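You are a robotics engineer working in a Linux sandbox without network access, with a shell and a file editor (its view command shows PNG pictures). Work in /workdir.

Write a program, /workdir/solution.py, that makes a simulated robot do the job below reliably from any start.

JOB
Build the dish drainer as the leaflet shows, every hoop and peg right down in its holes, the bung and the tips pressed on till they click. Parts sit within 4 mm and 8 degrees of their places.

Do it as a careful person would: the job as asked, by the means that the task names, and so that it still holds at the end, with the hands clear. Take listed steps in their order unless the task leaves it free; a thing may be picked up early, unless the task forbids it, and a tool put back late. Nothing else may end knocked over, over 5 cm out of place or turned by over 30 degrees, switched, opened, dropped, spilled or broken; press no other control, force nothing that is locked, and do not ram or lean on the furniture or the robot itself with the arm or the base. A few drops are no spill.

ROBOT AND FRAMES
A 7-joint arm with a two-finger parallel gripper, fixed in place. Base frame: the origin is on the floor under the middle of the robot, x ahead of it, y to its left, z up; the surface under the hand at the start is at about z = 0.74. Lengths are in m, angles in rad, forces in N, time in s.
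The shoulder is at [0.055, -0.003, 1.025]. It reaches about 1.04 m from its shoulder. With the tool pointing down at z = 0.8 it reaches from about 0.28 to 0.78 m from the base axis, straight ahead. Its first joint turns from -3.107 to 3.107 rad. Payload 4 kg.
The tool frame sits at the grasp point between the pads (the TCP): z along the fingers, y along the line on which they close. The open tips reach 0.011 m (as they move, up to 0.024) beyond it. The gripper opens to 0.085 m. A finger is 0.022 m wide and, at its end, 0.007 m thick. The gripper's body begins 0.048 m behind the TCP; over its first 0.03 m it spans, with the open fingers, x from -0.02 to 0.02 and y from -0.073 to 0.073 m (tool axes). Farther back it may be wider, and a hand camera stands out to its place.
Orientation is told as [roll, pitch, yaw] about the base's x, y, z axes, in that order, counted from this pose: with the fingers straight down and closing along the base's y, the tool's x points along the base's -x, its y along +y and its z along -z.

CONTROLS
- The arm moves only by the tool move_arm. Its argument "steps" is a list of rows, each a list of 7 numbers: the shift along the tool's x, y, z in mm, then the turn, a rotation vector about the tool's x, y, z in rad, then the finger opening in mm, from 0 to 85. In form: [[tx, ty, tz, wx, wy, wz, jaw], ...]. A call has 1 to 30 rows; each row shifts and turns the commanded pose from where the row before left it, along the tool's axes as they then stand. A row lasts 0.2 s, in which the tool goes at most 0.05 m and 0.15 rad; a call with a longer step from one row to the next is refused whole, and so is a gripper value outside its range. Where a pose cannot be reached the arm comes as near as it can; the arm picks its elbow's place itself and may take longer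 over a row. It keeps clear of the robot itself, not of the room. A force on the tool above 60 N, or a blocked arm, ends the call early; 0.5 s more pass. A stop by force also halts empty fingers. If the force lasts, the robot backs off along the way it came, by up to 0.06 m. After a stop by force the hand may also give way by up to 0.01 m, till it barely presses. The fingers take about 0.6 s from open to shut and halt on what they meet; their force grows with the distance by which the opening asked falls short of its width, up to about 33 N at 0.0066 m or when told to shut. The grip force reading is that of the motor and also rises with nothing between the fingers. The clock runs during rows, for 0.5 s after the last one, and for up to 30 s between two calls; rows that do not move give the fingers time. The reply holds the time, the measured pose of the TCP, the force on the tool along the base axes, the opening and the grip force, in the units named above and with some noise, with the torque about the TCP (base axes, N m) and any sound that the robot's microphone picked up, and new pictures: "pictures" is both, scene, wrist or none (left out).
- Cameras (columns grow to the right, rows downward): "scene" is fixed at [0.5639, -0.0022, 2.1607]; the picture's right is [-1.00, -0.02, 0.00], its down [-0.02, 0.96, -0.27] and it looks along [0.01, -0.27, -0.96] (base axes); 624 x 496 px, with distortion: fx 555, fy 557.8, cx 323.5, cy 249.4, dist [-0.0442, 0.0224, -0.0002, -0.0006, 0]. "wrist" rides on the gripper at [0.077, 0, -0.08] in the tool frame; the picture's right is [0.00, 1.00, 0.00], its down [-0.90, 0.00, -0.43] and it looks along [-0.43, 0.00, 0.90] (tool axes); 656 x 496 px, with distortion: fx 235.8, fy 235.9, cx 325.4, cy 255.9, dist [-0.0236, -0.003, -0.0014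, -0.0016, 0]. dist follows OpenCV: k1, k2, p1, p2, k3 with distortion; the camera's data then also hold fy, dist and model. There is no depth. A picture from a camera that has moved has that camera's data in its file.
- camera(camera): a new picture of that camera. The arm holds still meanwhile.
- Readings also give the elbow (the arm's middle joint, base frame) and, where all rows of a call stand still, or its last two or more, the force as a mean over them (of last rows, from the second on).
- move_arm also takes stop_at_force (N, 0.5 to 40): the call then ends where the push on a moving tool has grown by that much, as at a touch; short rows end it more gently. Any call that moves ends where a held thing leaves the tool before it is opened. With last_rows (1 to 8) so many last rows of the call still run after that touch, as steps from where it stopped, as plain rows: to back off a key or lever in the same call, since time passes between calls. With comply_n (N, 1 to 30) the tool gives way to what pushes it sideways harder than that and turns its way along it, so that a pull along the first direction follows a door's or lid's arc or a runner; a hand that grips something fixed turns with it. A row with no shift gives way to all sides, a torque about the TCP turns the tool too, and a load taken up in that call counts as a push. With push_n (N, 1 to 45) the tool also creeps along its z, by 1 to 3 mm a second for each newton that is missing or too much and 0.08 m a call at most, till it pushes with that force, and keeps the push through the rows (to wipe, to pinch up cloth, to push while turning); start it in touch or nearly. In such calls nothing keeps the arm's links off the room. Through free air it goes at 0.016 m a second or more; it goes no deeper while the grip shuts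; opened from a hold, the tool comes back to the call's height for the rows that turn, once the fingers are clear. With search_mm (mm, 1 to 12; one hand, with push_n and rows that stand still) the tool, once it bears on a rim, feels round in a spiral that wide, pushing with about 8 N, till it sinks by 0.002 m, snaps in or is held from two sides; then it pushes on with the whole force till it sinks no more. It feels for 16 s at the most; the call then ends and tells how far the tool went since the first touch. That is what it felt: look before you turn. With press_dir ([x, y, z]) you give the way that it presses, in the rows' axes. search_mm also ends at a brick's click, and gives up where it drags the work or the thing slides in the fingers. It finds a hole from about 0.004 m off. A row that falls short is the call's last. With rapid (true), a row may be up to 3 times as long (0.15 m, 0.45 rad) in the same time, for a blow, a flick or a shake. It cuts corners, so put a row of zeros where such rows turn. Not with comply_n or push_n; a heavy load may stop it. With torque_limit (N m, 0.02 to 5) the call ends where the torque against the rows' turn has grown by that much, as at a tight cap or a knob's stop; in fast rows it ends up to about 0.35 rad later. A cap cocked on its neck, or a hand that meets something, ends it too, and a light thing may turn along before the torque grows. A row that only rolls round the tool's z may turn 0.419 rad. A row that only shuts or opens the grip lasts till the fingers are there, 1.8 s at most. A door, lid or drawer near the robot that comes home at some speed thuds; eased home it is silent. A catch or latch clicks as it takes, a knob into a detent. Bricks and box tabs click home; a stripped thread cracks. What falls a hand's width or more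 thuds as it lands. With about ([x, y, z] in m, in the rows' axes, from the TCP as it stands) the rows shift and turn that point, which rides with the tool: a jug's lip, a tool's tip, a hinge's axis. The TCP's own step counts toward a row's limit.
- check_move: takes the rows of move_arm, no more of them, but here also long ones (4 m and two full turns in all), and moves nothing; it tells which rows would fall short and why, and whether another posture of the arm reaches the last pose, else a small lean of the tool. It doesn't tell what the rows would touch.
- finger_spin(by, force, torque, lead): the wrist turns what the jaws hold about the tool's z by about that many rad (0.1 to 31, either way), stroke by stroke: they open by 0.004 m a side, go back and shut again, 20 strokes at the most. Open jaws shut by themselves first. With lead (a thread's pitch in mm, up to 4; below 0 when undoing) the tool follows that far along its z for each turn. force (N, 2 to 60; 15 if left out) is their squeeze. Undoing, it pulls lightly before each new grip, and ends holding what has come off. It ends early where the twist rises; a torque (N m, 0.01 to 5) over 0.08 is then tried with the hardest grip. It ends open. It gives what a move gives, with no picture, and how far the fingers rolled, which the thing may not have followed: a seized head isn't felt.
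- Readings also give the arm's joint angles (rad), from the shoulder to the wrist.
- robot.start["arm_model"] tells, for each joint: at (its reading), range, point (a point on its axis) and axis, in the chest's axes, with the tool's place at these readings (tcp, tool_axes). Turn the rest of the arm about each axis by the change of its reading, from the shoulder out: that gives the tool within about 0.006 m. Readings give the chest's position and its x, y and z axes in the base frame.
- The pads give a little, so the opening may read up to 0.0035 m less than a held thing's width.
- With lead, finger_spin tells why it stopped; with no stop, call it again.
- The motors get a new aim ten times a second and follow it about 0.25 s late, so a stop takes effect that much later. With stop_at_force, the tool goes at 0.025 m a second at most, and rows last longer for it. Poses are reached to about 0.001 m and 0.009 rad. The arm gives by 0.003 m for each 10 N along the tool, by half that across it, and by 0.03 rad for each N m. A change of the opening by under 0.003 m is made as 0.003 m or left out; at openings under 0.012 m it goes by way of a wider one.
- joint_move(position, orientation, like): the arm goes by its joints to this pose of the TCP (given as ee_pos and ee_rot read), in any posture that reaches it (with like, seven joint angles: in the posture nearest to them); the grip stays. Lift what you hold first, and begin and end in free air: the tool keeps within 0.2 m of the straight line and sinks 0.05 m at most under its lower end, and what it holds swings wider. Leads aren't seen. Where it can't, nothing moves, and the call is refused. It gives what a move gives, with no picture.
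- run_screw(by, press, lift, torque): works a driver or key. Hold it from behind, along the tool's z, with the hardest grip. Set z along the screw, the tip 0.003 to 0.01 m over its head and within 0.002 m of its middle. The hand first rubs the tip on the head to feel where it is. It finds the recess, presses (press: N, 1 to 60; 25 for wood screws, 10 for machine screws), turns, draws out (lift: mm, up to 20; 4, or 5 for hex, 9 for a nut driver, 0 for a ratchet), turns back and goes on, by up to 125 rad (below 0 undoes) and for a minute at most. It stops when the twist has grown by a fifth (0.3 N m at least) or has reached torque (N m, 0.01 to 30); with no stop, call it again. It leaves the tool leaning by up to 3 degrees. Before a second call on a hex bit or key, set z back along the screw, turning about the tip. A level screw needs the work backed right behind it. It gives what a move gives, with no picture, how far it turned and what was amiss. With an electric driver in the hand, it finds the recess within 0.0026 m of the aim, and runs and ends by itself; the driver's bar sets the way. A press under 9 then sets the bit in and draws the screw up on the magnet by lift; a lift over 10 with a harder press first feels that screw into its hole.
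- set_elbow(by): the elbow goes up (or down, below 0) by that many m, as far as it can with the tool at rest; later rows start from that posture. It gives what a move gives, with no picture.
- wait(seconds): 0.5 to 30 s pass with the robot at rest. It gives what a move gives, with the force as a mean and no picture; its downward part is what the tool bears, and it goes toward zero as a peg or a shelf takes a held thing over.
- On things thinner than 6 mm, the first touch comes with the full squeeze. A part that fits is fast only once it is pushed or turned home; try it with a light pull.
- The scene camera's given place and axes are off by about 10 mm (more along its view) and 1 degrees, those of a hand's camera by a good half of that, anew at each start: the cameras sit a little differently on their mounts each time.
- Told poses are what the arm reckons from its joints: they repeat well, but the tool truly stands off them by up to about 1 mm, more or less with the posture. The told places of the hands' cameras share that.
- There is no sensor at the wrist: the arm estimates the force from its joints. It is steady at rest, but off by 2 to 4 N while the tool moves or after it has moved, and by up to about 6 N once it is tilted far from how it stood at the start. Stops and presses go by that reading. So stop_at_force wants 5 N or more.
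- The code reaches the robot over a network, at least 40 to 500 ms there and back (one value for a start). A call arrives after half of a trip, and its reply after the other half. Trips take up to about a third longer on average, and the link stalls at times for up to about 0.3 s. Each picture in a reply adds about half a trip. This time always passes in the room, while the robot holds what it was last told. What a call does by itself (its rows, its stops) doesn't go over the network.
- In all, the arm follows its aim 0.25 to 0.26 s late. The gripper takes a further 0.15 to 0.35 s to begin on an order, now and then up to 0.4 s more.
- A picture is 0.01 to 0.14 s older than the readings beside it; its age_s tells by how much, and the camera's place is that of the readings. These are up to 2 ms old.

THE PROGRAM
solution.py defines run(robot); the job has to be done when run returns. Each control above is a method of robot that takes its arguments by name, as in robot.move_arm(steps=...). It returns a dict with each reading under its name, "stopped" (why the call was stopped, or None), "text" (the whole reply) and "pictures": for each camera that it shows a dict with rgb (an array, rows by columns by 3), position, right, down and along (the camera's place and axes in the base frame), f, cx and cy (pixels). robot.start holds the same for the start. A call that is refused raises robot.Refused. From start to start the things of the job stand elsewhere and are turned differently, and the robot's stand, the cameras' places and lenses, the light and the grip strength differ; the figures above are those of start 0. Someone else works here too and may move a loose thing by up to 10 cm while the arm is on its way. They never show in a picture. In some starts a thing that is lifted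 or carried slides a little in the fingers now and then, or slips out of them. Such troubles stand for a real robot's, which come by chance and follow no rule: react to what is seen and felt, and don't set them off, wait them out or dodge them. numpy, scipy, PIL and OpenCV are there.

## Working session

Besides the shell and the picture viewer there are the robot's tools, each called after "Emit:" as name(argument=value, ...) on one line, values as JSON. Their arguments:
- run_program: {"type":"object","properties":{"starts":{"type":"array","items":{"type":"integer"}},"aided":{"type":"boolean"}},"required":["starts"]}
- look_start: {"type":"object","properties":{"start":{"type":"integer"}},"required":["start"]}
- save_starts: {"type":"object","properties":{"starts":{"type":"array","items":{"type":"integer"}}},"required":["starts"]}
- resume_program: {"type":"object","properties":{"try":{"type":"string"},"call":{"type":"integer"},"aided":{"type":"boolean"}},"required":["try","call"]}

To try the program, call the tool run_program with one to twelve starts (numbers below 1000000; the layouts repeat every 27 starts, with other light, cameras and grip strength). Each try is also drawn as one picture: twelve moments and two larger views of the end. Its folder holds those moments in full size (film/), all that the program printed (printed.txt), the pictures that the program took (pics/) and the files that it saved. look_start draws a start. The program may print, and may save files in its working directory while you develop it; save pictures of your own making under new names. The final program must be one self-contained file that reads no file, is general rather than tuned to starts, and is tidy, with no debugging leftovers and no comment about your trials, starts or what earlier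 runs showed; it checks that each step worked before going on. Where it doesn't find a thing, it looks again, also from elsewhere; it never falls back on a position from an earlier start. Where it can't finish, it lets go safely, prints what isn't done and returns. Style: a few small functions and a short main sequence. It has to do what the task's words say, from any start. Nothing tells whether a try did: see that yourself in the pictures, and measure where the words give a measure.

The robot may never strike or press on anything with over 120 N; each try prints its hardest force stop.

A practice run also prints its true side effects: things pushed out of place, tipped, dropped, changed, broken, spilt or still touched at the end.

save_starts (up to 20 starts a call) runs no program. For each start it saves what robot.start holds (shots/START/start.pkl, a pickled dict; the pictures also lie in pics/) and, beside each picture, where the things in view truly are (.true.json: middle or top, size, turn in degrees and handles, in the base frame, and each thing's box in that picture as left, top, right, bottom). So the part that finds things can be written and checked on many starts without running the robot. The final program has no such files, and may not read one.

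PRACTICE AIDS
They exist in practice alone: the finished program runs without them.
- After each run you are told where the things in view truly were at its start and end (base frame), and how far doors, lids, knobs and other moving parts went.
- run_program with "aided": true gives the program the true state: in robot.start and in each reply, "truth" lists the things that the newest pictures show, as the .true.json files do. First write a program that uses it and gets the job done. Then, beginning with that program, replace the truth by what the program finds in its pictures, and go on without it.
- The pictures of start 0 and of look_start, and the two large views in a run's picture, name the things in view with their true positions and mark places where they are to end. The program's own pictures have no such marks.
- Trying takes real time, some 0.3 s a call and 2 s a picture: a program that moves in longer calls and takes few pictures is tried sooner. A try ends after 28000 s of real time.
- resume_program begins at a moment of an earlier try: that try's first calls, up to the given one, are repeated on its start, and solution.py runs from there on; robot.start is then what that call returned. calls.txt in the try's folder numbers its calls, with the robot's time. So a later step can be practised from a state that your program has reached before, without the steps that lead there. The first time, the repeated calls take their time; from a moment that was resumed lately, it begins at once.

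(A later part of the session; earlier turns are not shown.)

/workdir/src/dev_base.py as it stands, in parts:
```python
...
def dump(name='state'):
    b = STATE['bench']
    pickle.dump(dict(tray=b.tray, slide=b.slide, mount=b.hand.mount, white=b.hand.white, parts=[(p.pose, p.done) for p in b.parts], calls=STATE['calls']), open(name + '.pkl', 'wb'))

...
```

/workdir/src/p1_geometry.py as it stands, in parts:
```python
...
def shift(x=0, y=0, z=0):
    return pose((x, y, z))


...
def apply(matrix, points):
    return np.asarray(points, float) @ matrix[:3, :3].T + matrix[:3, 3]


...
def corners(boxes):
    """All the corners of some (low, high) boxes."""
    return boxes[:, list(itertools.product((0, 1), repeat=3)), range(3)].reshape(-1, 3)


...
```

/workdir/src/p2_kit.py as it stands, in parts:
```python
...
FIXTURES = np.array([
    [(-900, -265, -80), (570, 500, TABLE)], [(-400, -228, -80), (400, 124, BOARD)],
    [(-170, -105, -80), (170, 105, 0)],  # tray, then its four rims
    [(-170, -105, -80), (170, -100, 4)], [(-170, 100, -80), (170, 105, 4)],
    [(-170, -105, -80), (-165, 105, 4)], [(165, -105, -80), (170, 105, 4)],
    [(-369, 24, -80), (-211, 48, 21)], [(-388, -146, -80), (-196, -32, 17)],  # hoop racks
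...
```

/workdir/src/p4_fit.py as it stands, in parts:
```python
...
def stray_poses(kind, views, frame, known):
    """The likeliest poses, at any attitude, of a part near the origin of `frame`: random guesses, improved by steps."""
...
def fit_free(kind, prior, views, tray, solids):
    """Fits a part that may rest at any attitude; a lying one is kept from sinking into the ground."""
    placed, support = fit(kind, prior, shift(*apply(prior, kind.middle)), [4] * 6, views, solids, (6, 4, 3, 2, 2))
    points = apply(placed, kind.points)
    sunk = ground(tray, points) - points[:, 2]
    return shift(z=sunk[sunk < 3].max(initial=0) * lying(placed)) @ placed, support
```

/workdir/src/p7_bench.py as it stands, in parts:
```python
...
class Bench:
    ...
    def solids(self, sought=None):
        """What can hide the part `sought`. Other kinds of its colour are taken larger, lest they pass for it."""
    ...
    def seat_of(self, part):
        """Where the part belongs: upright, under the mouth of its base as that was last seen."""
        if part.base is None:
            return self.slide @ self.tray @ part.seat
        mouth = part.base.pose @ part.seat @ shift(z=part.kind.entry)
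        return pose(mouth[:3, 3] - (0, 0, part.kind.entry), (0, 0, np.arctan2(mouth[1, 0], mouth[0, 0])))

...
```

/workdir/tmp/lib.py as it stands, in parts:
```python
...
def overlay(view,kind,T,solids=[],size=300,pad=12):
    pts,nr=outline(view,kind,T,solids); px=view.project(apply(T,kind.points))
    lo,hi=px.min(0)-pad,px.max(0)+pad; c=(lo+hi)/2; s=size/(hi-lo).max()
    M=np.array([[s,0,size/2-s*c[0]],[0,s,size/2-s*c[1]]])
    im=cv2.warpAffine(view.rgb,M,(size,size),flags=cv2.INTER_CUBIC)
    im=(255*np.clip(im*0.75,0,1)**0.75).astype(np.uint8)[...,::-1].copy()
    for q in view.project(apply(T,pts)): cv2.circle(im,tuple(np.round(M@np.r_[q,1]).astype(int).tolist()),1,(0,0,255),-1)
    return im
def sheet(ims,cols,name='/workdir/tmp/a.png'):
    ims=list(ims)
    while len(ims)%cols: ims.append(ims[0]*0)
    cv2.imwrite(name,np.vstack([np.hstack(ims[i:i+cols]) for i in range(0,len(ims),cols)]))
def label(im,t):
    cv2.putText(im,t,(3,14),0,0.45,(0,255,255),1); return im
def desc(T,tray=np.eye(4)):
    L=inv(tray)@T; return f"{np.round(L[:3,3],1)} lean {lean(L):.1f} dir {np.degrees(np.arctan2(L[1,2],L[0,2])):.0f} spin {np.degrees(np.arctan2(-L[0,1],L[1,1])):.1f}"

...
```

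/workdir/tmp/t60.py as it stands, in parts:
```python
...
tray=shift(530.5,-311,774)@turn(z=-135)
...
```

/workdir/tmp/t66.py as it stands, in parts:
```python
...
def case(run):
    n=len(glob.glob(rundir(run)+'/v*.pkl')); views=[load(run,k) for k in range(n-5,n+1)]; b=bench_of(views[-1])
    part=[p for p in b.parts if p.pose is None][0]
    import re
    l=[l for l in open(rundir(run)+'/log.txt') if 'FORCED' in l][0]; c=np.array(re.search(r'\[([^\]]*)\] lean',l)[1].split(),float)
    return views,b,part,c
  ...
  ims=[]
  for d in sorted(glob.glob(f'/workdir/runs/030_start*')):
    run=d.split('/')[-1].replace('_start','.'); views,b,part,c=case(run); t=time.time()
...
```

```bash
cd /workdir; cat src/p3_camera.py src/p4_fit.py
```

```text
# ---------------------------------------------------------------- pictures

class View:
    """A picture with its camera; `mount` corrects the camera's told pose and `white` its colours."""

    def __init__(self, picture, tool=None, opening=85, mount=np.eye(4), white=180):
        self.rgb = (picture['rgb'] / white).astype(np.float32)
        self.told = shift(*np.multiply(picture['position'], 1000) if tool is None else apply(tool, CAMERA_PLACE))
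        self.told[:3, :3] = np.transpose([picture['right'], picture['down'], picture['along']])
        self.focal = np.array([picture['f'], picture.get('fy', picture['f'])])
        self.centre = np.array([picture['cx'], picture['cy']])
        self.dist = np.array(picture.get('dist', np.zeros(5)), float)
        self.tool, self.opening = tool, opening
        self.mount(mount)

    def mount(self, correction):
        self.pose = self.told @ correction
        self.inverse = inv(self.pose)

    def seen_from(self, tool):
        """The same camera with the hand at another pose."""
        other = copy.copy(self)
        other.told, other.tool = tool @ inv(self.tool) @ self.pose, tool
        other.mount(np.eye(4))
        return other

    def project(self, points):
        local = apply(self.inverse, points)
        depth = np.maximum(local[..., 2], 1)
        x, y = np.clip(local[..., 0] / depth, -2, 2), np.clip(local[..., 1] / depth, -2, 2)
        k1, k2, p1, p2, k3 = self.dist
        r = x * x + y * y
        bulge = 1 + np.polyval([k3, k2, k1, 0], np.minimum(r, 3.5))
        bent = (x * bulge + 2 * p1 * x * y + p2 * (r + 2 * x * x), y * bulge + p1 * (r + 2 * y * y) + 2 * p2 * x * y)
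        return np.stack(bent, -1) * self.focal + self.centre

    def on_level(self, pixels, height):
        """Where the rays through the pixels meet a level plane."""
        unit = ((np.asarray(pixels, float) - self.centre) / self.focal).reshape(-1, 1, 2)
        flat = cv2.undistortPoints(unit, np.eye(3), self.dist).reshape(-1, 2)
        rays = np.c_[flat, np.ones(len(flat))] @ self.pose[:3, :3].T
        return self.pose[:3, 3] + rays * (height - self.pose[2, 3]) / np.minimum(rays[:, 2:], -1e-3)


def sample(image, pixels):
    pixels = np.asarray(pixels, np.float32)
    return cv2.remap(image, pixels[..., 0], pixels[..., 1], cv2.INTER_LINEAR)


def hole_points(tray):
    return apply(tray, HOLES * (1, 1, 0))


def match_holes(view):
    """The numbers and the pixels of the holes that are known by their pattern; none if too few are."""
    grey = cv2.GaussianBlur(view.rgb.mean(2), (0, 0), 0.7)
    ground = cv2.morphologyEx(grey, cv2.MORPH_CLOSE, np.ones((13, 13), np.uint8))
    _, _, stats, centres = cv2.connectedComponentsWithStats((grey < 0.82 * ground).astype(np.uint8))
    small = (stats[:, 4] >= 3) & (stats[:, 2:4].max(1) < 22) & (stats[:, 4] > 0.45 * stats[:, 2] * stats[:, 3])
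    numbers, pixels = np.zeros(0, int), np.zeros((0, 2))
    if not small.any():
        return numbers, pixels
    spots, model = view.on_level(centres[small], TRAY_HEIGHT)[:, :2] @ (1, 1j), HOLES[:, :2] @ (1, 1j)
    for a, b in ((3, 8), (9, 14), (4, 13), (7, 18), (10, 17), (1, 16)):
        scales = (spots - spots[:, None]) / (model[b] - model[a])
        for i, j in np.argwhere(np.abs(np.abs(scales) - 1) < 0.15):
            misses = np.abs(spots[i] + (model[:, None] - model[a]) * scales[i, j] - spots)
            hits = np.flatnonzero(misses.min(1) < 4)
            if len(hits) > max(len(numbers), 13):
                numbers, pixels = hits, centres[small][misses[hits].argmin(1)]
    return numbers, pixels


def spot_tray(view):
    """The tray's rough pose, or None."""
    numbers, pixels = match_holes(view)
    if not len(numbers):
        return None
    spots, model = view.on_level(pixels, TRAY_HEIGHT)[:, :2] @ (1, 1j), HOLES[numbers, :2] @ (1, 1j)
    spin = np.angle(np.vdot(model - model.mean(), spots - spots.mean()))
    origin = spots.mean() - model.mean() * np.exp(1j * spin)
    return pose((origin.real, origin.imag, TRAY_HEIGHT), (0, 0, spin))


def hole_centre(view, guess, diameter):
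    """The middle of an empty hole near `guess`, or None where it is not in plain view."""
    grid = np.stack([*np.meshgrid(*[np.linspace(-1.2, 1.2, 61)] * 2), np.zeros((61, 61))], -1)
    radius, basis = norm(grid, axis=-1), grid + (0, 0, 1)
    for limit in (1.0, 0.85, 0.7, 0.7):
        patch = sample(view.rgb, view.project(guess + grid * diameter)).mean(2) + 0.01
        ring = (radius > limit) & (radius < limit + 0.2)
        shade = patch / np.maximum(basis @ np.linalg.lstsq(basis[ring], patch[ring], rcond=None)[0], 0.01)
        weight = np.clip((0.96 - shade) / 0.1, 0, 1) * (radius < limit)
        if weight.sum() < 150:
            return None
        guess = guess + diameter * np.tensordot(weight, grid, 2) / weight.sum()
    size = 2 * np.sqrt(weight.sum() / np.pi) * 0.04
    return guess if shade[ring].std() < 0.04 and 0.85 < size < 1.15 else None


def seen_holes(view, tray):
    """The numbers and the measured places of the holes in view."""
    found = [(i, hole_centre(view, point, HOLES[i, 2])) for i, point in enumerate(hole_points(tray))]
    found = [(i, point) for i, point in found if point is not None]
    return [i for i, _ in found], np.array([point for _, point in found]).reshape(-1, 3)


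def adjust(views, tray):
    """The camera's mount and the tray's pose that fit the holes seen from several sides, or None."""
    def unpack(x):
        """The unknowns: the mount, the tray and, for each view, how far the arm stood off its reading."""
        mount = pose(x[:3], x[3:6] / 200)
        for view, error in zip(views, x[10:].reshape(-1, 3)):
            view.mount(mount @ shift(*error))
        return mount, tray @ pose(x[6:9], (0, 0, x[9] / 200))

    def errors(x):
        holes = hole_points(unpack(x)[1])
        misses = [view.project(holes[numbers]) - pixels for view, numbers, pixels in sightings]
        return np.r_[np.concatenate(misses).ravel(), x[:10] / 40, x[8] / 2, x[10:] / 2]

    x, sightings = np.zeros(10 + 3 * len(views)), [(view, *match_holes(view)) for view in views]
    for _ in range(4):
        x = least_squares(errors, x, loss='soft_l1', f_scale=0.5).x
        found = [(view, *seen_holes(view, unpack(x)[1])) for view in views]
        sightings = [(view, numbers, view.project(points)) for view, numbers, points in found]
    counts = np.bincount([number for _, numbers, _ in sightings for number in numbers], minlength=len(HOLES))
    return unpack(x) if (counts >= 2).sum() >= 17 and np.median(np.abs(errors(x))) < 0.6 else None

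# ---------------------------------------------------------------- finding parts in pictures

def hidden(view, points, solids):
    """Which points lie outside the picture or behind the hand or a solid; a solid is (frame, boxes)."""
    pixels = view.project(points)
    unseen = ((pixels < 4) | (pixels > np.array(view.rgb.shape[1::-1]) - 5)).any(1)
    for frame, boxes in solids + [(view.tool, hand_boxes(view.opening)[:11])]:
        eye, ends = apply(inv(frame), view.pose[:3, 3]), apply(inv(frame), points)
        rays = ends - eye + 1e-9
        low, high = (boxes[:, 0, None] - eye) / rays, (boxes[:, 1, None] - eye) / rays
        enter, leave = np.minimum(low, high).max(-1), np.maximum(low, high).min(-1)
        unseen |= ((enter < leave) & (leave > 0) & (enter < 1 - 2 / norm(rays, axis=1))).any(0)
    return unseen


def outline(view, kind, placed, solids):
    """Visible points on a part's outline (in its own frame) and their outward normals in the picture."""
    points, normals, hulls = [], [], []
    for piece in kind.pieces:
        pixels = view.project(apply(placed, piece))
        ring = cv2.convexHull(pixels.astype(np.float32), returnPoints=False)[:, 0]
        ring = np.r_[ring, ring[0]]
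        sides = np.diff(pixels[ring], axis=0)
        lengths = norm(sides, axis=1) + 1e-9
        run, outward = np.r_[0, np.cumsum(lengths)], sides[:, ::-1] * (1, -1) / lengths[:, None]
        marks = np.arange(0.01, run[-1], max(2, run[-1] / 120))
        points.append(np.transpose([np.interp(marks, run, axis) for axis in piece[ring].T]))
        normals.append(outward[np.searchsorted(run, marks) - 1])
        hulls.append((outward, (outward * pixels[ring[:-1]]).sum(1)))
    points, normals = np.vstack(points), np.vstack(normals)
    beyond = view.project(apply(placed, points)) + normals
    covered = np.any([(beyond @ outward.T < offsets).all(1) for outward, offsets in hulls], axis=0)
    keep = ~covered & ~hidden(view, apply(placed, points), solids)
    return points[keep], normals[keep]


def nearest_edges(view, pixels, normals, kind, reach):
    """For each pixel, how far out along its normal the part's edge lies, and how clear it is (0 to 1)."""
    steps = np.arange(-reach - 2.5, reach + 2.51, 0.5)
    colours = sample(view.rgb, pixels[:, None] + steps[:, None] * normals[:, None])
    change = (colours[:, 3:-6] - colours[:, 6:-3]) / (colours.mean((1, 2))[:, None, None] + 0.1)
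    if kind.contrast:
        painted = kind.paint(*colours.transpose(2, 0, 1))
        contrast = np.maximum(change @ kind.contrast, 0) * np.clip(2 * (painted[:, :-9] - painted[:, 9:]), 0, 1)
    else:
        contrast = norm(change, axis=-1) / 1.7
    steps = steps[:-9] + 2.25
    peak = (contrast * np.exp(-0.5 * (steps / reach) ** 2))[:, 1:-1].argmax(1) + 1
    before, top, after = (contrast[np.arange(len(peak)), peak + k] for k in (-1, 0, 1))
    nudge = np.clip(0.5 * (after - before) / np.maximum(2 * top - before - after, 1e-6), -1, 1)
    return steps[peak] + nudge * 0.5, np.clip(top / 0.08 - 0.3, 0, 1)


def fit(kind, prior, pivot, spread, views, solids, reaches=(6, 4, 2.5, 2), carried=False):
    """Fits a part's outline to the edges in the views. Returns its pose and the share of the outline found.

    The part may leave `prior` by about `spread` (three mm, three degrees) along the axes of `pivot`.
    If it is `carried`, these poses are in the tool's frame. A seventh unknown is how far blur swells the outline.
    """
    def placed(x, view=None):
        own = pivot @ pose(x[:3], rad(x[3:6])) @ inv(pivot) @ prior
        return view.tool @ own if carried and view else own

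    x, spread, support = np.zeros(7), np.array([*spread, 0.4]), 0
    for reach in reaches:
        normal, pull, found, total = np.diag(1 / spread ** 2), -x / spread ** 2, 0, 0
        for view in views:
            points, normals = outline(view, kind, placed(x, view), solids)
            if len(points) < 6:
                continue
            pixels = view.project(apply(placed(x, view), points))
            offsets, clear = nearest_edges(view, pixels + x[6] * normals, normals, kind, reach)
            moved = [view.project(apply(placed(x + 0.1 * axis, view), points)) for axis in np.eye(6, 7)]
            slopes = np.vstack([((np.array(moved) - pixels) * normals).sum(-1) / 0.1, np.ones(len(points))])
            weights = clear / (1 + (3 * offsets / reach) ** 2) * min(1, 25 / len(points)) / 0.4 ** 2
            normal, pull = normal + slopes * weights @ slopes.T, pull + slopes * weights @ offsets
            found, total = found + (clear * np.exp(-0.5 * (offsets / 0.8) ** 2)).sum(), total + len(points)
        x, support = x + np.linalg.solve(normal, pull), found / max(total, 25)
    return placed(x), support


def ground(tray, points):
    """The height of the table, the board or the tray under the points."""
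    flat = apply(inv(tray), points)[..., None, :2]
    over = ((flat > FIXTURES[:3, 0, :2]) & (flat < FIXTURES[:3, 1, :2])).all(-1)
    return tray[2, 3] + np.where(over, FIXTURES[:3, 1, 2], TABLE).max(-1)


def fit_resting(kind, prior, views, solids, reaches=(6, 4, 2.5, 2), freedom=8):
    """Fits a part that rests on something: it may shift and spin, and rock a little."""
    pivot = pose(apply(prior, kind.middle), (0, 0, np.arctan2(-prior[0, 1], prior[1, 1])))
    rock = lean(prior) / 20 if lying(prior) else 1
    return fit(kind, prior, pivot, (freedom, freedom, 1.5, 1, rock, 2 * freedom), views, solids, reaches)


def mouth_seen(placed, views):
    """1 if a tip's dark hole shows where this pose has it, -1 if it does not, 0 if no view faces it."""
    rings = apply(placed, [lathe((radius, 0), (radius, 0)) for radius in (2, 7)])
    votes = []
    for view in views:
        ray = placed[:3, 3] - view.pose[:3, 3]
        if ray @ placed[:3, 2] > 0.5 * norm(ray):
            hole, rim = np.median(sample(view.rgb, view.project(rings))[..., 1], axis=1)
            votes.append(np.clip((0.85 - hole / (rim + 0.01)) / 0.12, -1, 1))
    return np.mean(votes or [0])


def identify(kind, point, views, tray, solids):
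    """How a part lies near `point`: the best of all its resting poses, and the share of its outline found."""
    def merit(guess):
        lowest = apply(guess[0], kind.points)[:, 2].min()
        return guess[1] - abs(lowest - floor) / 25 + (0.2 * mouth_seen(guess[0], views) if kind is TIP else 0)

    floor, guesses, reach = ground(tray, point), [], max(12, kind.middle[2] / 2)
    for rest in kind.rests:
        for spin in kind.headings(rest, 30):
            guess = shift(*point[:2], floor) @ turn(z=spin) @ rest
            guesses.append(fit_resting(kind, guess, views, solids, np.geomspace(reach, 3, int(reach / 3)), 15))
    guesses.sort(key=merit, reverse=True)
    return max((fit_resting(kind, guess, views, solids, (3, 2, 2, 2)) for guess, _ in guesses[:5]), key=merit)


def likely_places(kind, views, tray, solids):
    """Where the views agree on a patch of the part's colour and size, the likeliest first."""
    grid = apply(tray, np.stack(np.meshgrid(np.arange(-500, 580, 4), np.arange(-248, 260, 4), 0), -1)[:, :, 0])
    grid[..., 2] = ground(tray, grid) + kind.middle[2]
    painted = np.array([kind.paint(*sample(view.rgb, view.project(grid)).transpose(2, 0, 1)) for view in views])
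    likely = (painted > 0.3).sum(0) >= min(2, len(views))
    shown = np.array([~hidden(view, grid[likely], solids) for view in views])
    score = np.zeros(likely.shape, np.float32)
    score[likely] = (painted[:, likely] * shown).sum(0) / (shown.sum(0) + 0.3)
    radius = np.ptp(kind.points, axis=0).min() / 2 / 4
    score = cv2.GaussianBlur(score ** 2, (0, 0), 0.7 * radius)
    peaks = np.argwhere((score > 0.12) & (score == cv2.dilate(score, np.ones((int(3 * radius),) * 2))))
    return [grid[tuple(peak)] for peak in sorted(peaks, key=lambda peak: -score[tuple(peak)])]


def stray_paint(view, kind, known):
    """A picture that is 1 where it looks like the kind, -1 where not, and 0 on the known convex things."""
    marks = kind.paint(*cv2.GaussianBlur(view.rgb, (0, 0), 0.8).transpose(2, 0, 1))
    marks = 2 * cv2.GaussianBlur(marks.astype(np.float32), (0, 0), 1) - 1
    for points in known + [apply(view.tool, corners(box[None])) for box in hand_boxes(view.opening)[:10]]:
        hull = cv2.convexHull(view.project(points).astype(np.int32))
        cv2.polylines(cv2.fillConvexPoly(marks, hull, 0), [hull], True, 0, 5)
    return marks


def stray_poses(kind, views, frame, known):
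    """The likeliest poses, at any attitude, of a part near the origin of `frame`: random guesses, improved by steps."""
    def merits(turns, places):
        points = (turns @ bones.T).transpose(0, 2, 1) + places[:, None]
        return ndimage.map_coordinates(blurred, (points - grid[0, 0, 0]).T / 3, order=1).mean(0)

    grid = 3 * np.moveaxis(np.indices((120, 110, 55)), 0, -1) - (180, 165, 33)
    cells = apply(frame, grid).reshape(120, -1, 3)
    field = np.mean([sample(stray_paint(view, kind, known), view.project(cells)) for view in views], 0)
    field = field.clip(1e-4, 1).reshape(grid.shape[:3]).astype(float)
    bones = (kind.points[::11] if kind.contrast else kind.points.reshape(-1, 20, 3).mean(1)[::2]) - kind.middle
    rng, count = np.random.default_rng(0), 60000
    turns = Rotation.from_quat(rng.normal(size=(count, 4))).as_matrix()
    places = rng.choice(grid.reshape(-1, 3), count, p=field.ravel() ** 2 / (field ** 2).sum())
    places = places - np.einsum('nij,nj->ni', turns, rng.choice(bones, count))
    for blur, count in ((3, 2000), (2, 600), (1, 200), (0.6, 60)):
        blurred = ndimage.gaussian_filter(field, blur)
        best = np.argsort(-merits(turns, places))[:count]
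        turns, places = turns[best], places[best]
        for _ in range(60):
            turned = Rotation.from_rotvec(rng.normal(0, blur / 30, (count, 3))).as_matrix() @ turns
            moved = places + rng.normal(0, 1.2 * blur, (count, 3))
            better = merits(turned, moved) > merits(turns, places)
            turns[better], places[better] = turned[better], moved[better]
    poses = []
    for i in np.argsort(-merits(turns, places)):
        placed = frame @ pose(places[i], rotvec(turns[i])) @ shift(*-kind.middle)
        if all(norm((placed - other)[:3, 3]) > 10 or placed[:3, 2] @ other[:3, 2] < 0.97 for other in poses):
            poses.append(placed)
    return poses[:6]


def fit_free(kind, prior, views, tray, solids):
    """Fits a part that may rest at any attitude; a lying one is kept from sinking into the ground."""
    placed, support = fit(kind, prior, shift(*apply(prior, kind.middle)), [4] * 6, views, solids, (6, 4, 3, 2, 2))
    points = apply(placed, kind.points)
    sunk = ground(tray, points) - points[:, 2]
    return shift(z=sunk[sunk < 3].max(initial=0) * lying(placed)) @ placed, support
```

```bash
cd /workdir; cat src/dev_base.py src/dev_run.py src/dev_drop.py src/build.py tmp/lib.py; cat tmp/lg.sh tmp/ev.sh tmp/odd.sh tmp/ed.py
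```

```text
import pickle, time
np.set_printoptions(precision=1, suppress=True, linewidth=200)
LOG = open('log.txt', 'w')
STATE = {'n': 0, 'calls': 0, 'bench': None}
def log(*a):
    print(f"[{STATE['calls']}]", *a, file=LOG, flush=True)
def desc(T, tray=None):
    if T is None: return 'None'
    tray = STATE['bench'].tray if tray is None else tray
    L = inv(tray) @ T if tray is not None else T
    return f"{np.round(L[:3,3],1)} lean {lean(L):.1f} dir {np.degrees(np.arctan2(L[1,2],L[0,2])):.0f} spin {np.degrees(np.arctan2(-L[0,1],L[1,1])):.1f}"
class Spy:
    def __init__(s, r): s.r = r; s.start = r.start; s.Refused = r.Refused
    def __getattr__(s, name):
        f = getattr(s.r, name)
        def call(**kw):
            out = f(**kw); STATE['calls'] += 1; STATE['last'] = out
            if name == 'camera': STATE['truth'] = out.get('truth')
            if name not in ('camera', 'wait') or 'heard' in out:
                known = ('time_s','ee_pos','ee_rot','ft_force','wrist_torque','gripper_width','grip_force','joint angles','elbow','chest ','joints allow','mean force')
                lines = [l for l in out['text'].split('\n') if not l.startswith(known)]
                b = STATE['bench']; p = np.multiply(out['ee_pos'], 1000)
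                if b is not None and b.tray is not None: p = apply(inv(b.tray), p)
                log('  ', name, len(kw.get('steps', [])), {k: v for k, v in kw.items() if k not in ('steps', 'press_dir')} or '', 't', out['time_s'], p, 'F', out['ft_force'], 'w', round(out['gripper_width']*1000, 1), 'j', np.round(out['joint angles'], 1), lines or '')
            return out
        return call
_look = Hand.look
def look(self):
    v = _look(self); STATE['n'] += 1; v.n = STATE['n']; b = STATE['bench']
    d = dict(v.__dict__); d['rgb'] = np.round(v.rgb * self.white).astype(np.uint8); d['white'] = self.white; d['mountc'] = self.mount
    d['tray'] = b.tray; d['parts'] = [(p.kind.name, p.pose, p.done) for p in b.parts]; d['truth'] = STATE['last'].get('truth')
    d['rgb'] = cv2.imencode('.png', d['rgb'])[1]
    pickle.dump(d, open(f"v{v.n:03d}.pkl", 'wb')); log('   look', v.n)
    return v
Hand.look = look
_identify = identify
def identify(kind, point, views, tray, solids):
    t = time.time(); out = _identify(kind, point, views, tray, solids)
    log('identify', kind.name, apply(inv(tray), point), [v.n for v in views], '->', desc(out[0]), round(out[1], 2), f'{time.time()-t:.1f}s'); return out
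_init = Bench.__init__
def init(self, robot):
    STATE['bench'] = self; _init(self, Spy(robot))
Bench.__init__ = init
def dump(name='state'):
    b = STATE['bench']
    pickle.dump(dict(tray=b.tray, slide=b.slide, mount=b.hand.mount, white=b.hand.white, parts=[(p.pose, p.done) for p in b.parts], calls=STATE['calls']), open(name + '.pkl', 'wb'))

_fit = fit
DEPTH = [0]
def fit(kind, prior, pivot, spread, views, solids, reaches=(6, 4, 2.5, 2), carried=False):
    out = _fit(kind, prior, pivot, spread, views, solids, reaches, carried)
    if not DEPTH[0] and spread[4] != 1.5:
        d = inv(pivot) @ out[0] @ inv(prior) @ pivot
        log('fit', kind.name, 'carried' if carried else desc(out[0]), [v.n for v in views], 'moved', d[:3, 3], np.degrees(rotvec(d)), 'support', round(out[1], 2))
        pickle.dump(dict(kind=kind.name, prior=prior, pivot=pivot, spread=spread, carried=carried, out=out, views=[v.n for v in views]), open(f"f{views[-1].n:03d}_{kind.name.replace(' ', '')}{'_c%d%d' % (spread[0], spread[4]) if carried else ''}.pkl", 'wb'))
    return out
_identify2 = identify
def identify(*a):
    DEPTH[0] += 1
    try: return _identify2(*a)
    finally: DEPTH[0] -= 1
_plan = plan
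def plan(bench, part):
    t = time.time(); out = _plan(bench, part); g = out[0]
    a, b = out[1].rate(g), out[2].rate(g)
    log('PLAN', part.kind.name, ('seat' if out[3] else 'stage') + f"{lean(a[1] @ g.tool @ TOOL_DOWN):.0f}/{lean(b[1] @ g.tool @ TOOL_DOWN):.0f}", 'w', g.width, 'opening', a[2], 'spot', np.array(g.spot), 'pick', desc(a[1] @ g.tool @ TOOL_DOWN), '| put', desc(b[1] @ g.tool @ TOOL_DOWN), f'{time.time()-t:.1f}s')
    return out
def logtruth(name=None):
    b = STATE['bench']; tr = b.hand.view.__dict__.get('truth')
    for t in STATE.get('truth') or []:
        if name is None or name in t['name']: log('   truth', t['name'], apply(inv(b.tray), np.multiply(t['centre'], 1000)), 'yaw', t.get('yaw'), 'tilt', t.get('tilt'), t.get('foot_top_z'))
import traceback, glob
RESUME = None
STOP = 99
exec(open('/workdir/src/dev_cfg.txt').read())
_assemble = assemble
def assemble(b, p):
    i = b.parts.index(p)
    if p.done: return
    if i >= STOP: raise Trouble('dev stop')
    dump(f's{i:02d}'); log('=== PART', i, p.kind.name)
    try: _assemble(b, p)
    except Exception as e:
        log('TROUBLE', e, traceback.format_exc()); b.hand.look(); dump(); raise
    logtruth(p.kind.name.split()[-1]); dump()
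_find_tray, _survey = Bench.find_tray, Bench.survey
def find_tray(b):
    if not STATE.get('resumed'):
        _find_tray(b); log('tray', desc(b.tray, np.eye(4)), 'mount', b.hand.mount[:3,3], np.degrees(rotvec(b.hand.mount)), b.hand.white); return
    st = pickle.load(open(glob.glob(f'/workdir/runs/{RESUME[0]:03d}_start{RESUME[2]}')[0] + f'/s{RESUME[1]:02d}.pkl', 'rb'))
    b.tray, b.hand.mount, b.hand.white, b.hand.jaw = st['tray'], st['mount'], st['white'], round(b.hand.width)
    b.slide = st.get('slide', b.slide)
    b.hand.view.mount(st['mount'])
    STATE['calls'] = st['calls'] + 1
    for p, (T, d) in zip(b.parts, st['parts']): p.pose, p.done = T, d
    STATE['skip'] = True
def survey(b):
    if not STATE.pop('skip', False): log('SURVEY'); _survey(b)
Bench.find_tray, Bench.survey = find_tray, survey
_run = run
def run(robot):
    if RESUME and robot.start['time_s'] > 0:
        STATE['resumed'] = True
        robot.start['pictures'] = robot.camera(camera='wrist')['pictures']
    try: _run(robot)
    except Exception as e:
        log('CRASH', traceback.format_exc()); print('CRASH', repr(e))
import zlib
_travel = Bench.travel
def travel(self, goal, part=None, held=None, opening=None):
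    i = self.parts.index(part) if part else -1
    if i in STATE['drops']:
        f = STATE['drops'].pop(i); hand = self.hand
        rise, rest = self.room(part).route(hand.aim, goal, (hand.width, hand.width), (part.kind, held))
        poses = rise + rest; k = int(f * len(poses)); poses += [poses[-1]] * 4
        log('FORCED DROP', i, part.kind.name, round(f, 2), desc(poses[k] @ held))
        hand.follow(poses[:k + 4], [0] * k + [hand.width + 8] * 4)
        hand.open_to(0)
        if SAMPLE:
            p = apply(inv(self.tray), poses[k][:3, 3]); hand.move(shift(z=40) @ hand.aim); part.pose = None
            patch = apply(self.tray, block((p[0] - 90, p[1] - 70, 0), (p[0] + 90, p[1] + 70, 0), 20))
            self.look_from(self.viewpoints(patch, 6, (230, 280), part)); logtruth(part.kind.name.split()[-1])
            raise KeyboardInterrupt
        raise Trouble('the held thing left the tool')
    return _travel(self, goal, part, held, opening)
Bench.travel = travel
_assemble3 = assemble
def assemble(b, p):
    if b.parts.index(p) not in STATE['skip_parts']: _assemble3(b, p)
_run3 = run
def run(robot):
    rng = np.random.default_rng(zlib.crc32(robot.start['pictures']['wrist']['rgb'].tobytes()) + SEED)
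    STATE['drops'], STATE['skip_parts'] = choose(rng)
    log('drops', STATE['drops'], STATE['skip_parts'])
    try: _run3(robot)
    except KeyboardInterrupt: pass
import sys,glob,re
code=''.join(open(f).read() for f in sorted(glob.glob('/workdir/src/p[0-9]*.py')))
if __name__=='__main__':
    extra=''.join(open('/workdir/src/'+f).read() for f in sys.argv[1:])
    if not extra: code=re.sub(r'(?m)^ +log\(.*\n','',code)
    open('/workdir/solution.py','w').write(code.rstrip('\n')+'\n'+('\n\n'+extra if extra else ''))
import sys,pickle,time,glob
sys.path.insert(0,'/workdir/src')
import build
exec(build.code)
np.set_printoptions(precision=2,suppress=True,linewidth=160)
def oldview(run,f,mount=np.eye(4),white=180):
    d=pickle.load(open(f'/workdir/runs/{run}/{f}.pkl','rb'))
    T=shift(*d['p']*1000);T[:3,:3]=d['R']
    return View(d['pic'],T,d['last']['gripper_width']*1000,mount,white)
def overlay(view,kind,T,solids=[],size=300,pad=12):
    pts,nr=outline(view,kind,T,solids); px=view.project(apply(T,kind.points))
    lo,hi=px.min(0)-pad,px.max(0)+pad; c=(lo+hi)/2; s=size/(hi-lo).max()
    M=np.array([[s,0,size/2-s*c[0]],[0,s,size/2-s*c[1]]])
    im=cv2.warpAffine(view.rgb,M,(size,size),flags=cv2.INTER_CUBIC)
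    im=(255*np.clip(im*0.75,0,1)**0.75).astype(np.uint8)[...,::-1].copy()
    for q in view.project(apply(T,pts)): cv2.circle(im,tuple(np.round(M@np.r_[q,1]).astype(int).tolist()),1,(0,0,255),-1)
    return im
def sheet(ims,cols,name='/workdir/tmp/a.png'):
    ims=list(ims)
    while len(ims)%cols: ims.append(ims[0]*0)
    cv2.imwrite(name,np.vstack([np.hstack(ims[i:i+cols]) for i in range(0,len(ims),cols)]))
def label(im,t):
    cv2.putText(im,t,(3,14),0,0.45,(0,255,255),1); return im
def desc(T,tray=np.eye(4)):
    L=inv(tray)@T; return f"{np.round(L[:3,3],1)} lean {lean(L):.1f} dir {np.degrees(np.arctan2(L[1,2],L[0,2])):.0f} spin {np.degrees(np.arctan2(-L[0,1],L[1,1])):.1f}"

def rundir(run):
    r,_,st=str(run).partition('.')
    return glob.glob(f'/workdir/runs/{int(r):03d}_start{st or "*"}')[0]
def load(run,n):
    d=pickle.load(open(f'{rundir(run)}/v{n:03d}.pkl','rb'))
    v=View.__new__(View); v.__dict__.update(d); v.raw=cv2.imdecode(d['rgb'],1); v.rgb=(v.raw/d['white']).astype(np.float32)
    if int(float(run))<=13:
        v.told=v.told.copy(); v.told[:3,3]=apply(v.tool,CAMERA_PLACE); v.mount(v.mountc)
    return v
def state(run): return pickle.load(open(f'{rundir(run)}/state.pkl','rb'))
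def bench_of(v):
    b=Bench.__new__(Bench); b.slide=np.eye(4); b.tray=v.tray; b.parts=leaflet_steps()
    for p,(n,T,d) in zip(b.parts,v.parts): p.pose,p.done=T,d
    return b
def truth(v):
    out=[]
    for t in (v.truth or []):
        out.append((t['name'],apply(inv(v.tray),np.multiply(t['centre'],1000)),t.get('yaw'),t.get('tilt'),t['size']))
    return out

def seat_of(b,p): return b.seat_of(p)
#!/bin/bash
# lg.sh RUN [FROM_PART] [TO_PART] : short log
r=${1%%.*}; s='*'; [[ $1 == *.* ]] && s=${1##*.}
f=$(ls -d /workdir/runs/$(printf %03d $r)_start$s)/log.txt
sed -n "/PART ${2:-0} /,/PART ${3:-99} /p" $f | grep -v '   look ' | grep -vE '(move_arm [0-9]+|set_elbow 0 .*)  ?t .*\] $' | sed -e "s/the force on the tool changed by as much as was asked; the commanded pose now lies on the row's line, as far along as the tool got/FORCE/" -e "s/ j \[[^]]*\]//" -e "s/'stop_at_force'/saf/" | cut -c1-${W:-260}
#!/bin/bash
# events of a run
bash /workdir/tmp/lg.sh $1 ${2:-0} ${3:-99} | awk '/=== PART/{printf "\n%s %s %s:", $4,$5,$6; next} /PLAN/{printf " <%s>", ($4=="hoop")?$5:$4; next} /pusher touch/{next} / touch /{sub(/.*touch /,""); sub(/ lean.*/,""); printf " t%s",$0; next} / searched /{sub(/.*searched /,""); sub(/ lean.*/,""); printf " SEARCH%s",$0; next} / pressed /{sub(/.*pressed /,""); sub(/ lean.*/,""); printf " p%s",$0; next} / pushed /{sub(/.*pushed /,""); sub(/ lean.*/,""); printf " P%s",$0; next} / placed /{sub(/.*placed /,""); n=$NF; sub(/ dir.*/,""); printf " =%s %.2f",$0,n; next} /heard/{match($0,/heard: [^]]*/); printf " (%s)", substr($0,RSTART+7,RLENGTH-8)} /TROUBLE|MISHAP|CRASH|SURVEY/{printf " %s",$0} /stopped/&&!/FORCE/&&!/search_mm/{match($0,/stopped.*/); printf " !!%s", substr($0,RSTART,60)}' | sed -e 's/  */ /g' -e 's/\[ /[/g' -e 's/ \]/]/g'; echo
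#!/bin/bash
# only the unusual parts of runs
r=$1; shift
for d in /workdir/runs/$(printf %03d $r)_start*; do s=${d##*start}; echo "-- $r.$s $(tail -1 $d/printed.txt)"; bash /workdir/tmp/ev.sh $r.$s | grep -E 'MISHAP|TROUBLE|CRASH|SURVEY|SEARCH|!!|thud|<.*<|P\[.*P\[|=[^=]* 0\.[0-4][0-9]' | cut -c1-${W:-420}; done
def sub(f,a,b):
    s=open('/workdir/src/'+f).read(); assert s.count(a)==1,(f,s.count(a),a); open('/workdir/src/'+f,'w').write(s.replace(a,b))
```

```bash
cd /workdir/tmp; cat > t71.py <<'EOF'
from t66 import *
def log(*a): pass
out={}
for d in sorted(glob.glob(f'/workdir/runs/030_start*')):
    run=d.split('/')[-1].replace('_start','.'); views,b,part,c=case(run); t=time.time(); kind=part.kind
    known = [apply(other.pose, piece) for other in b.parts if other is not part and other.pose is not None for piece in other.kind.pieces]
    known += [apply(b.tray, corners(np.maximum(rim, (-999, -999, -4))[None])) for rim in FIXTURES[3:7]]
    res=[fit_free(kind,T,views,b.tray,b.solids(part)) for T in [b.tray@part.rack,b.seat_of(part)]+stray_poses(kind,views,b.tray@shift(*c[:2]),known)]
    out[run]=max(res,key=lambda r:r[1])[0]
    print(run,kind.name,desc(out[run]@shift(*kind.middle),b.tray),'tray',desc(b.tray))
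pickle.dump(out,open('drops30.pkl','wb'))
ims=[]
for run,T in out.items():
    views,b,part,c=case(run)
    ims.append(label(overlay(views[0],part.kind,T,size=400,pad=60),run))
sheet(ims,4)
EOF
python3 t71.py
```

```text
030.101 plate hoop [-44.1 -28.2   3.2] lean 88.3 dir -6 spin 30.5 tray [ 551.8 -396.7  774. ] lean 0.0 dir 0 spin -135.1
030.102 plate hoop [-136.    -4.5    6.8] lean 91.9 dir 90 spin -61.7 tray [ 480.9 -396.4  774.1] lean 0.0 dir 0 spin -135.0
030.103 tall hoop [-214.    79.3   -3.3] lean 93.0 dir 48 spin 36.5 tray [ 552.6 -467.1  774. ] lean 0.0 dir 0 spin -134.9
030.104 plate hoop [-92.9 -33.4   3.9] lean 89.4 dir 6 spin 23.4 tray [ 445.4 -431.5  774.1] lean 0.0 dir 0 spin -135.1
030.105 plate hoop [-158.8  -80.6   11.7] lean 95.7 dir -5 spin -55.5 tray [ 516.5 -289.8  773.8] lean 0.0 dir 0 spin -135.3
030.106 peg [86.5 -6.5 60.2] lean 0.1 dir -93 spin -143.8 tray [ 517.5 -431.8  774. ] lean 0.0 dir 0 spin -134.8
030.107 plate hoop [-211.2  -90.1   28.8] lean 0.2 dir -105 spin 90.2 tray [ 410.3 -466.5  773.9] lean 0.0 dir 0 spin -135.2
030.46 plate hoop [-41.1 -28.9  43.2] lean 28.2 dir 0 spin -92.0 tray [ 481.1 -395.9  773.8] lean 0.0 dir 0 spin -135.3
```

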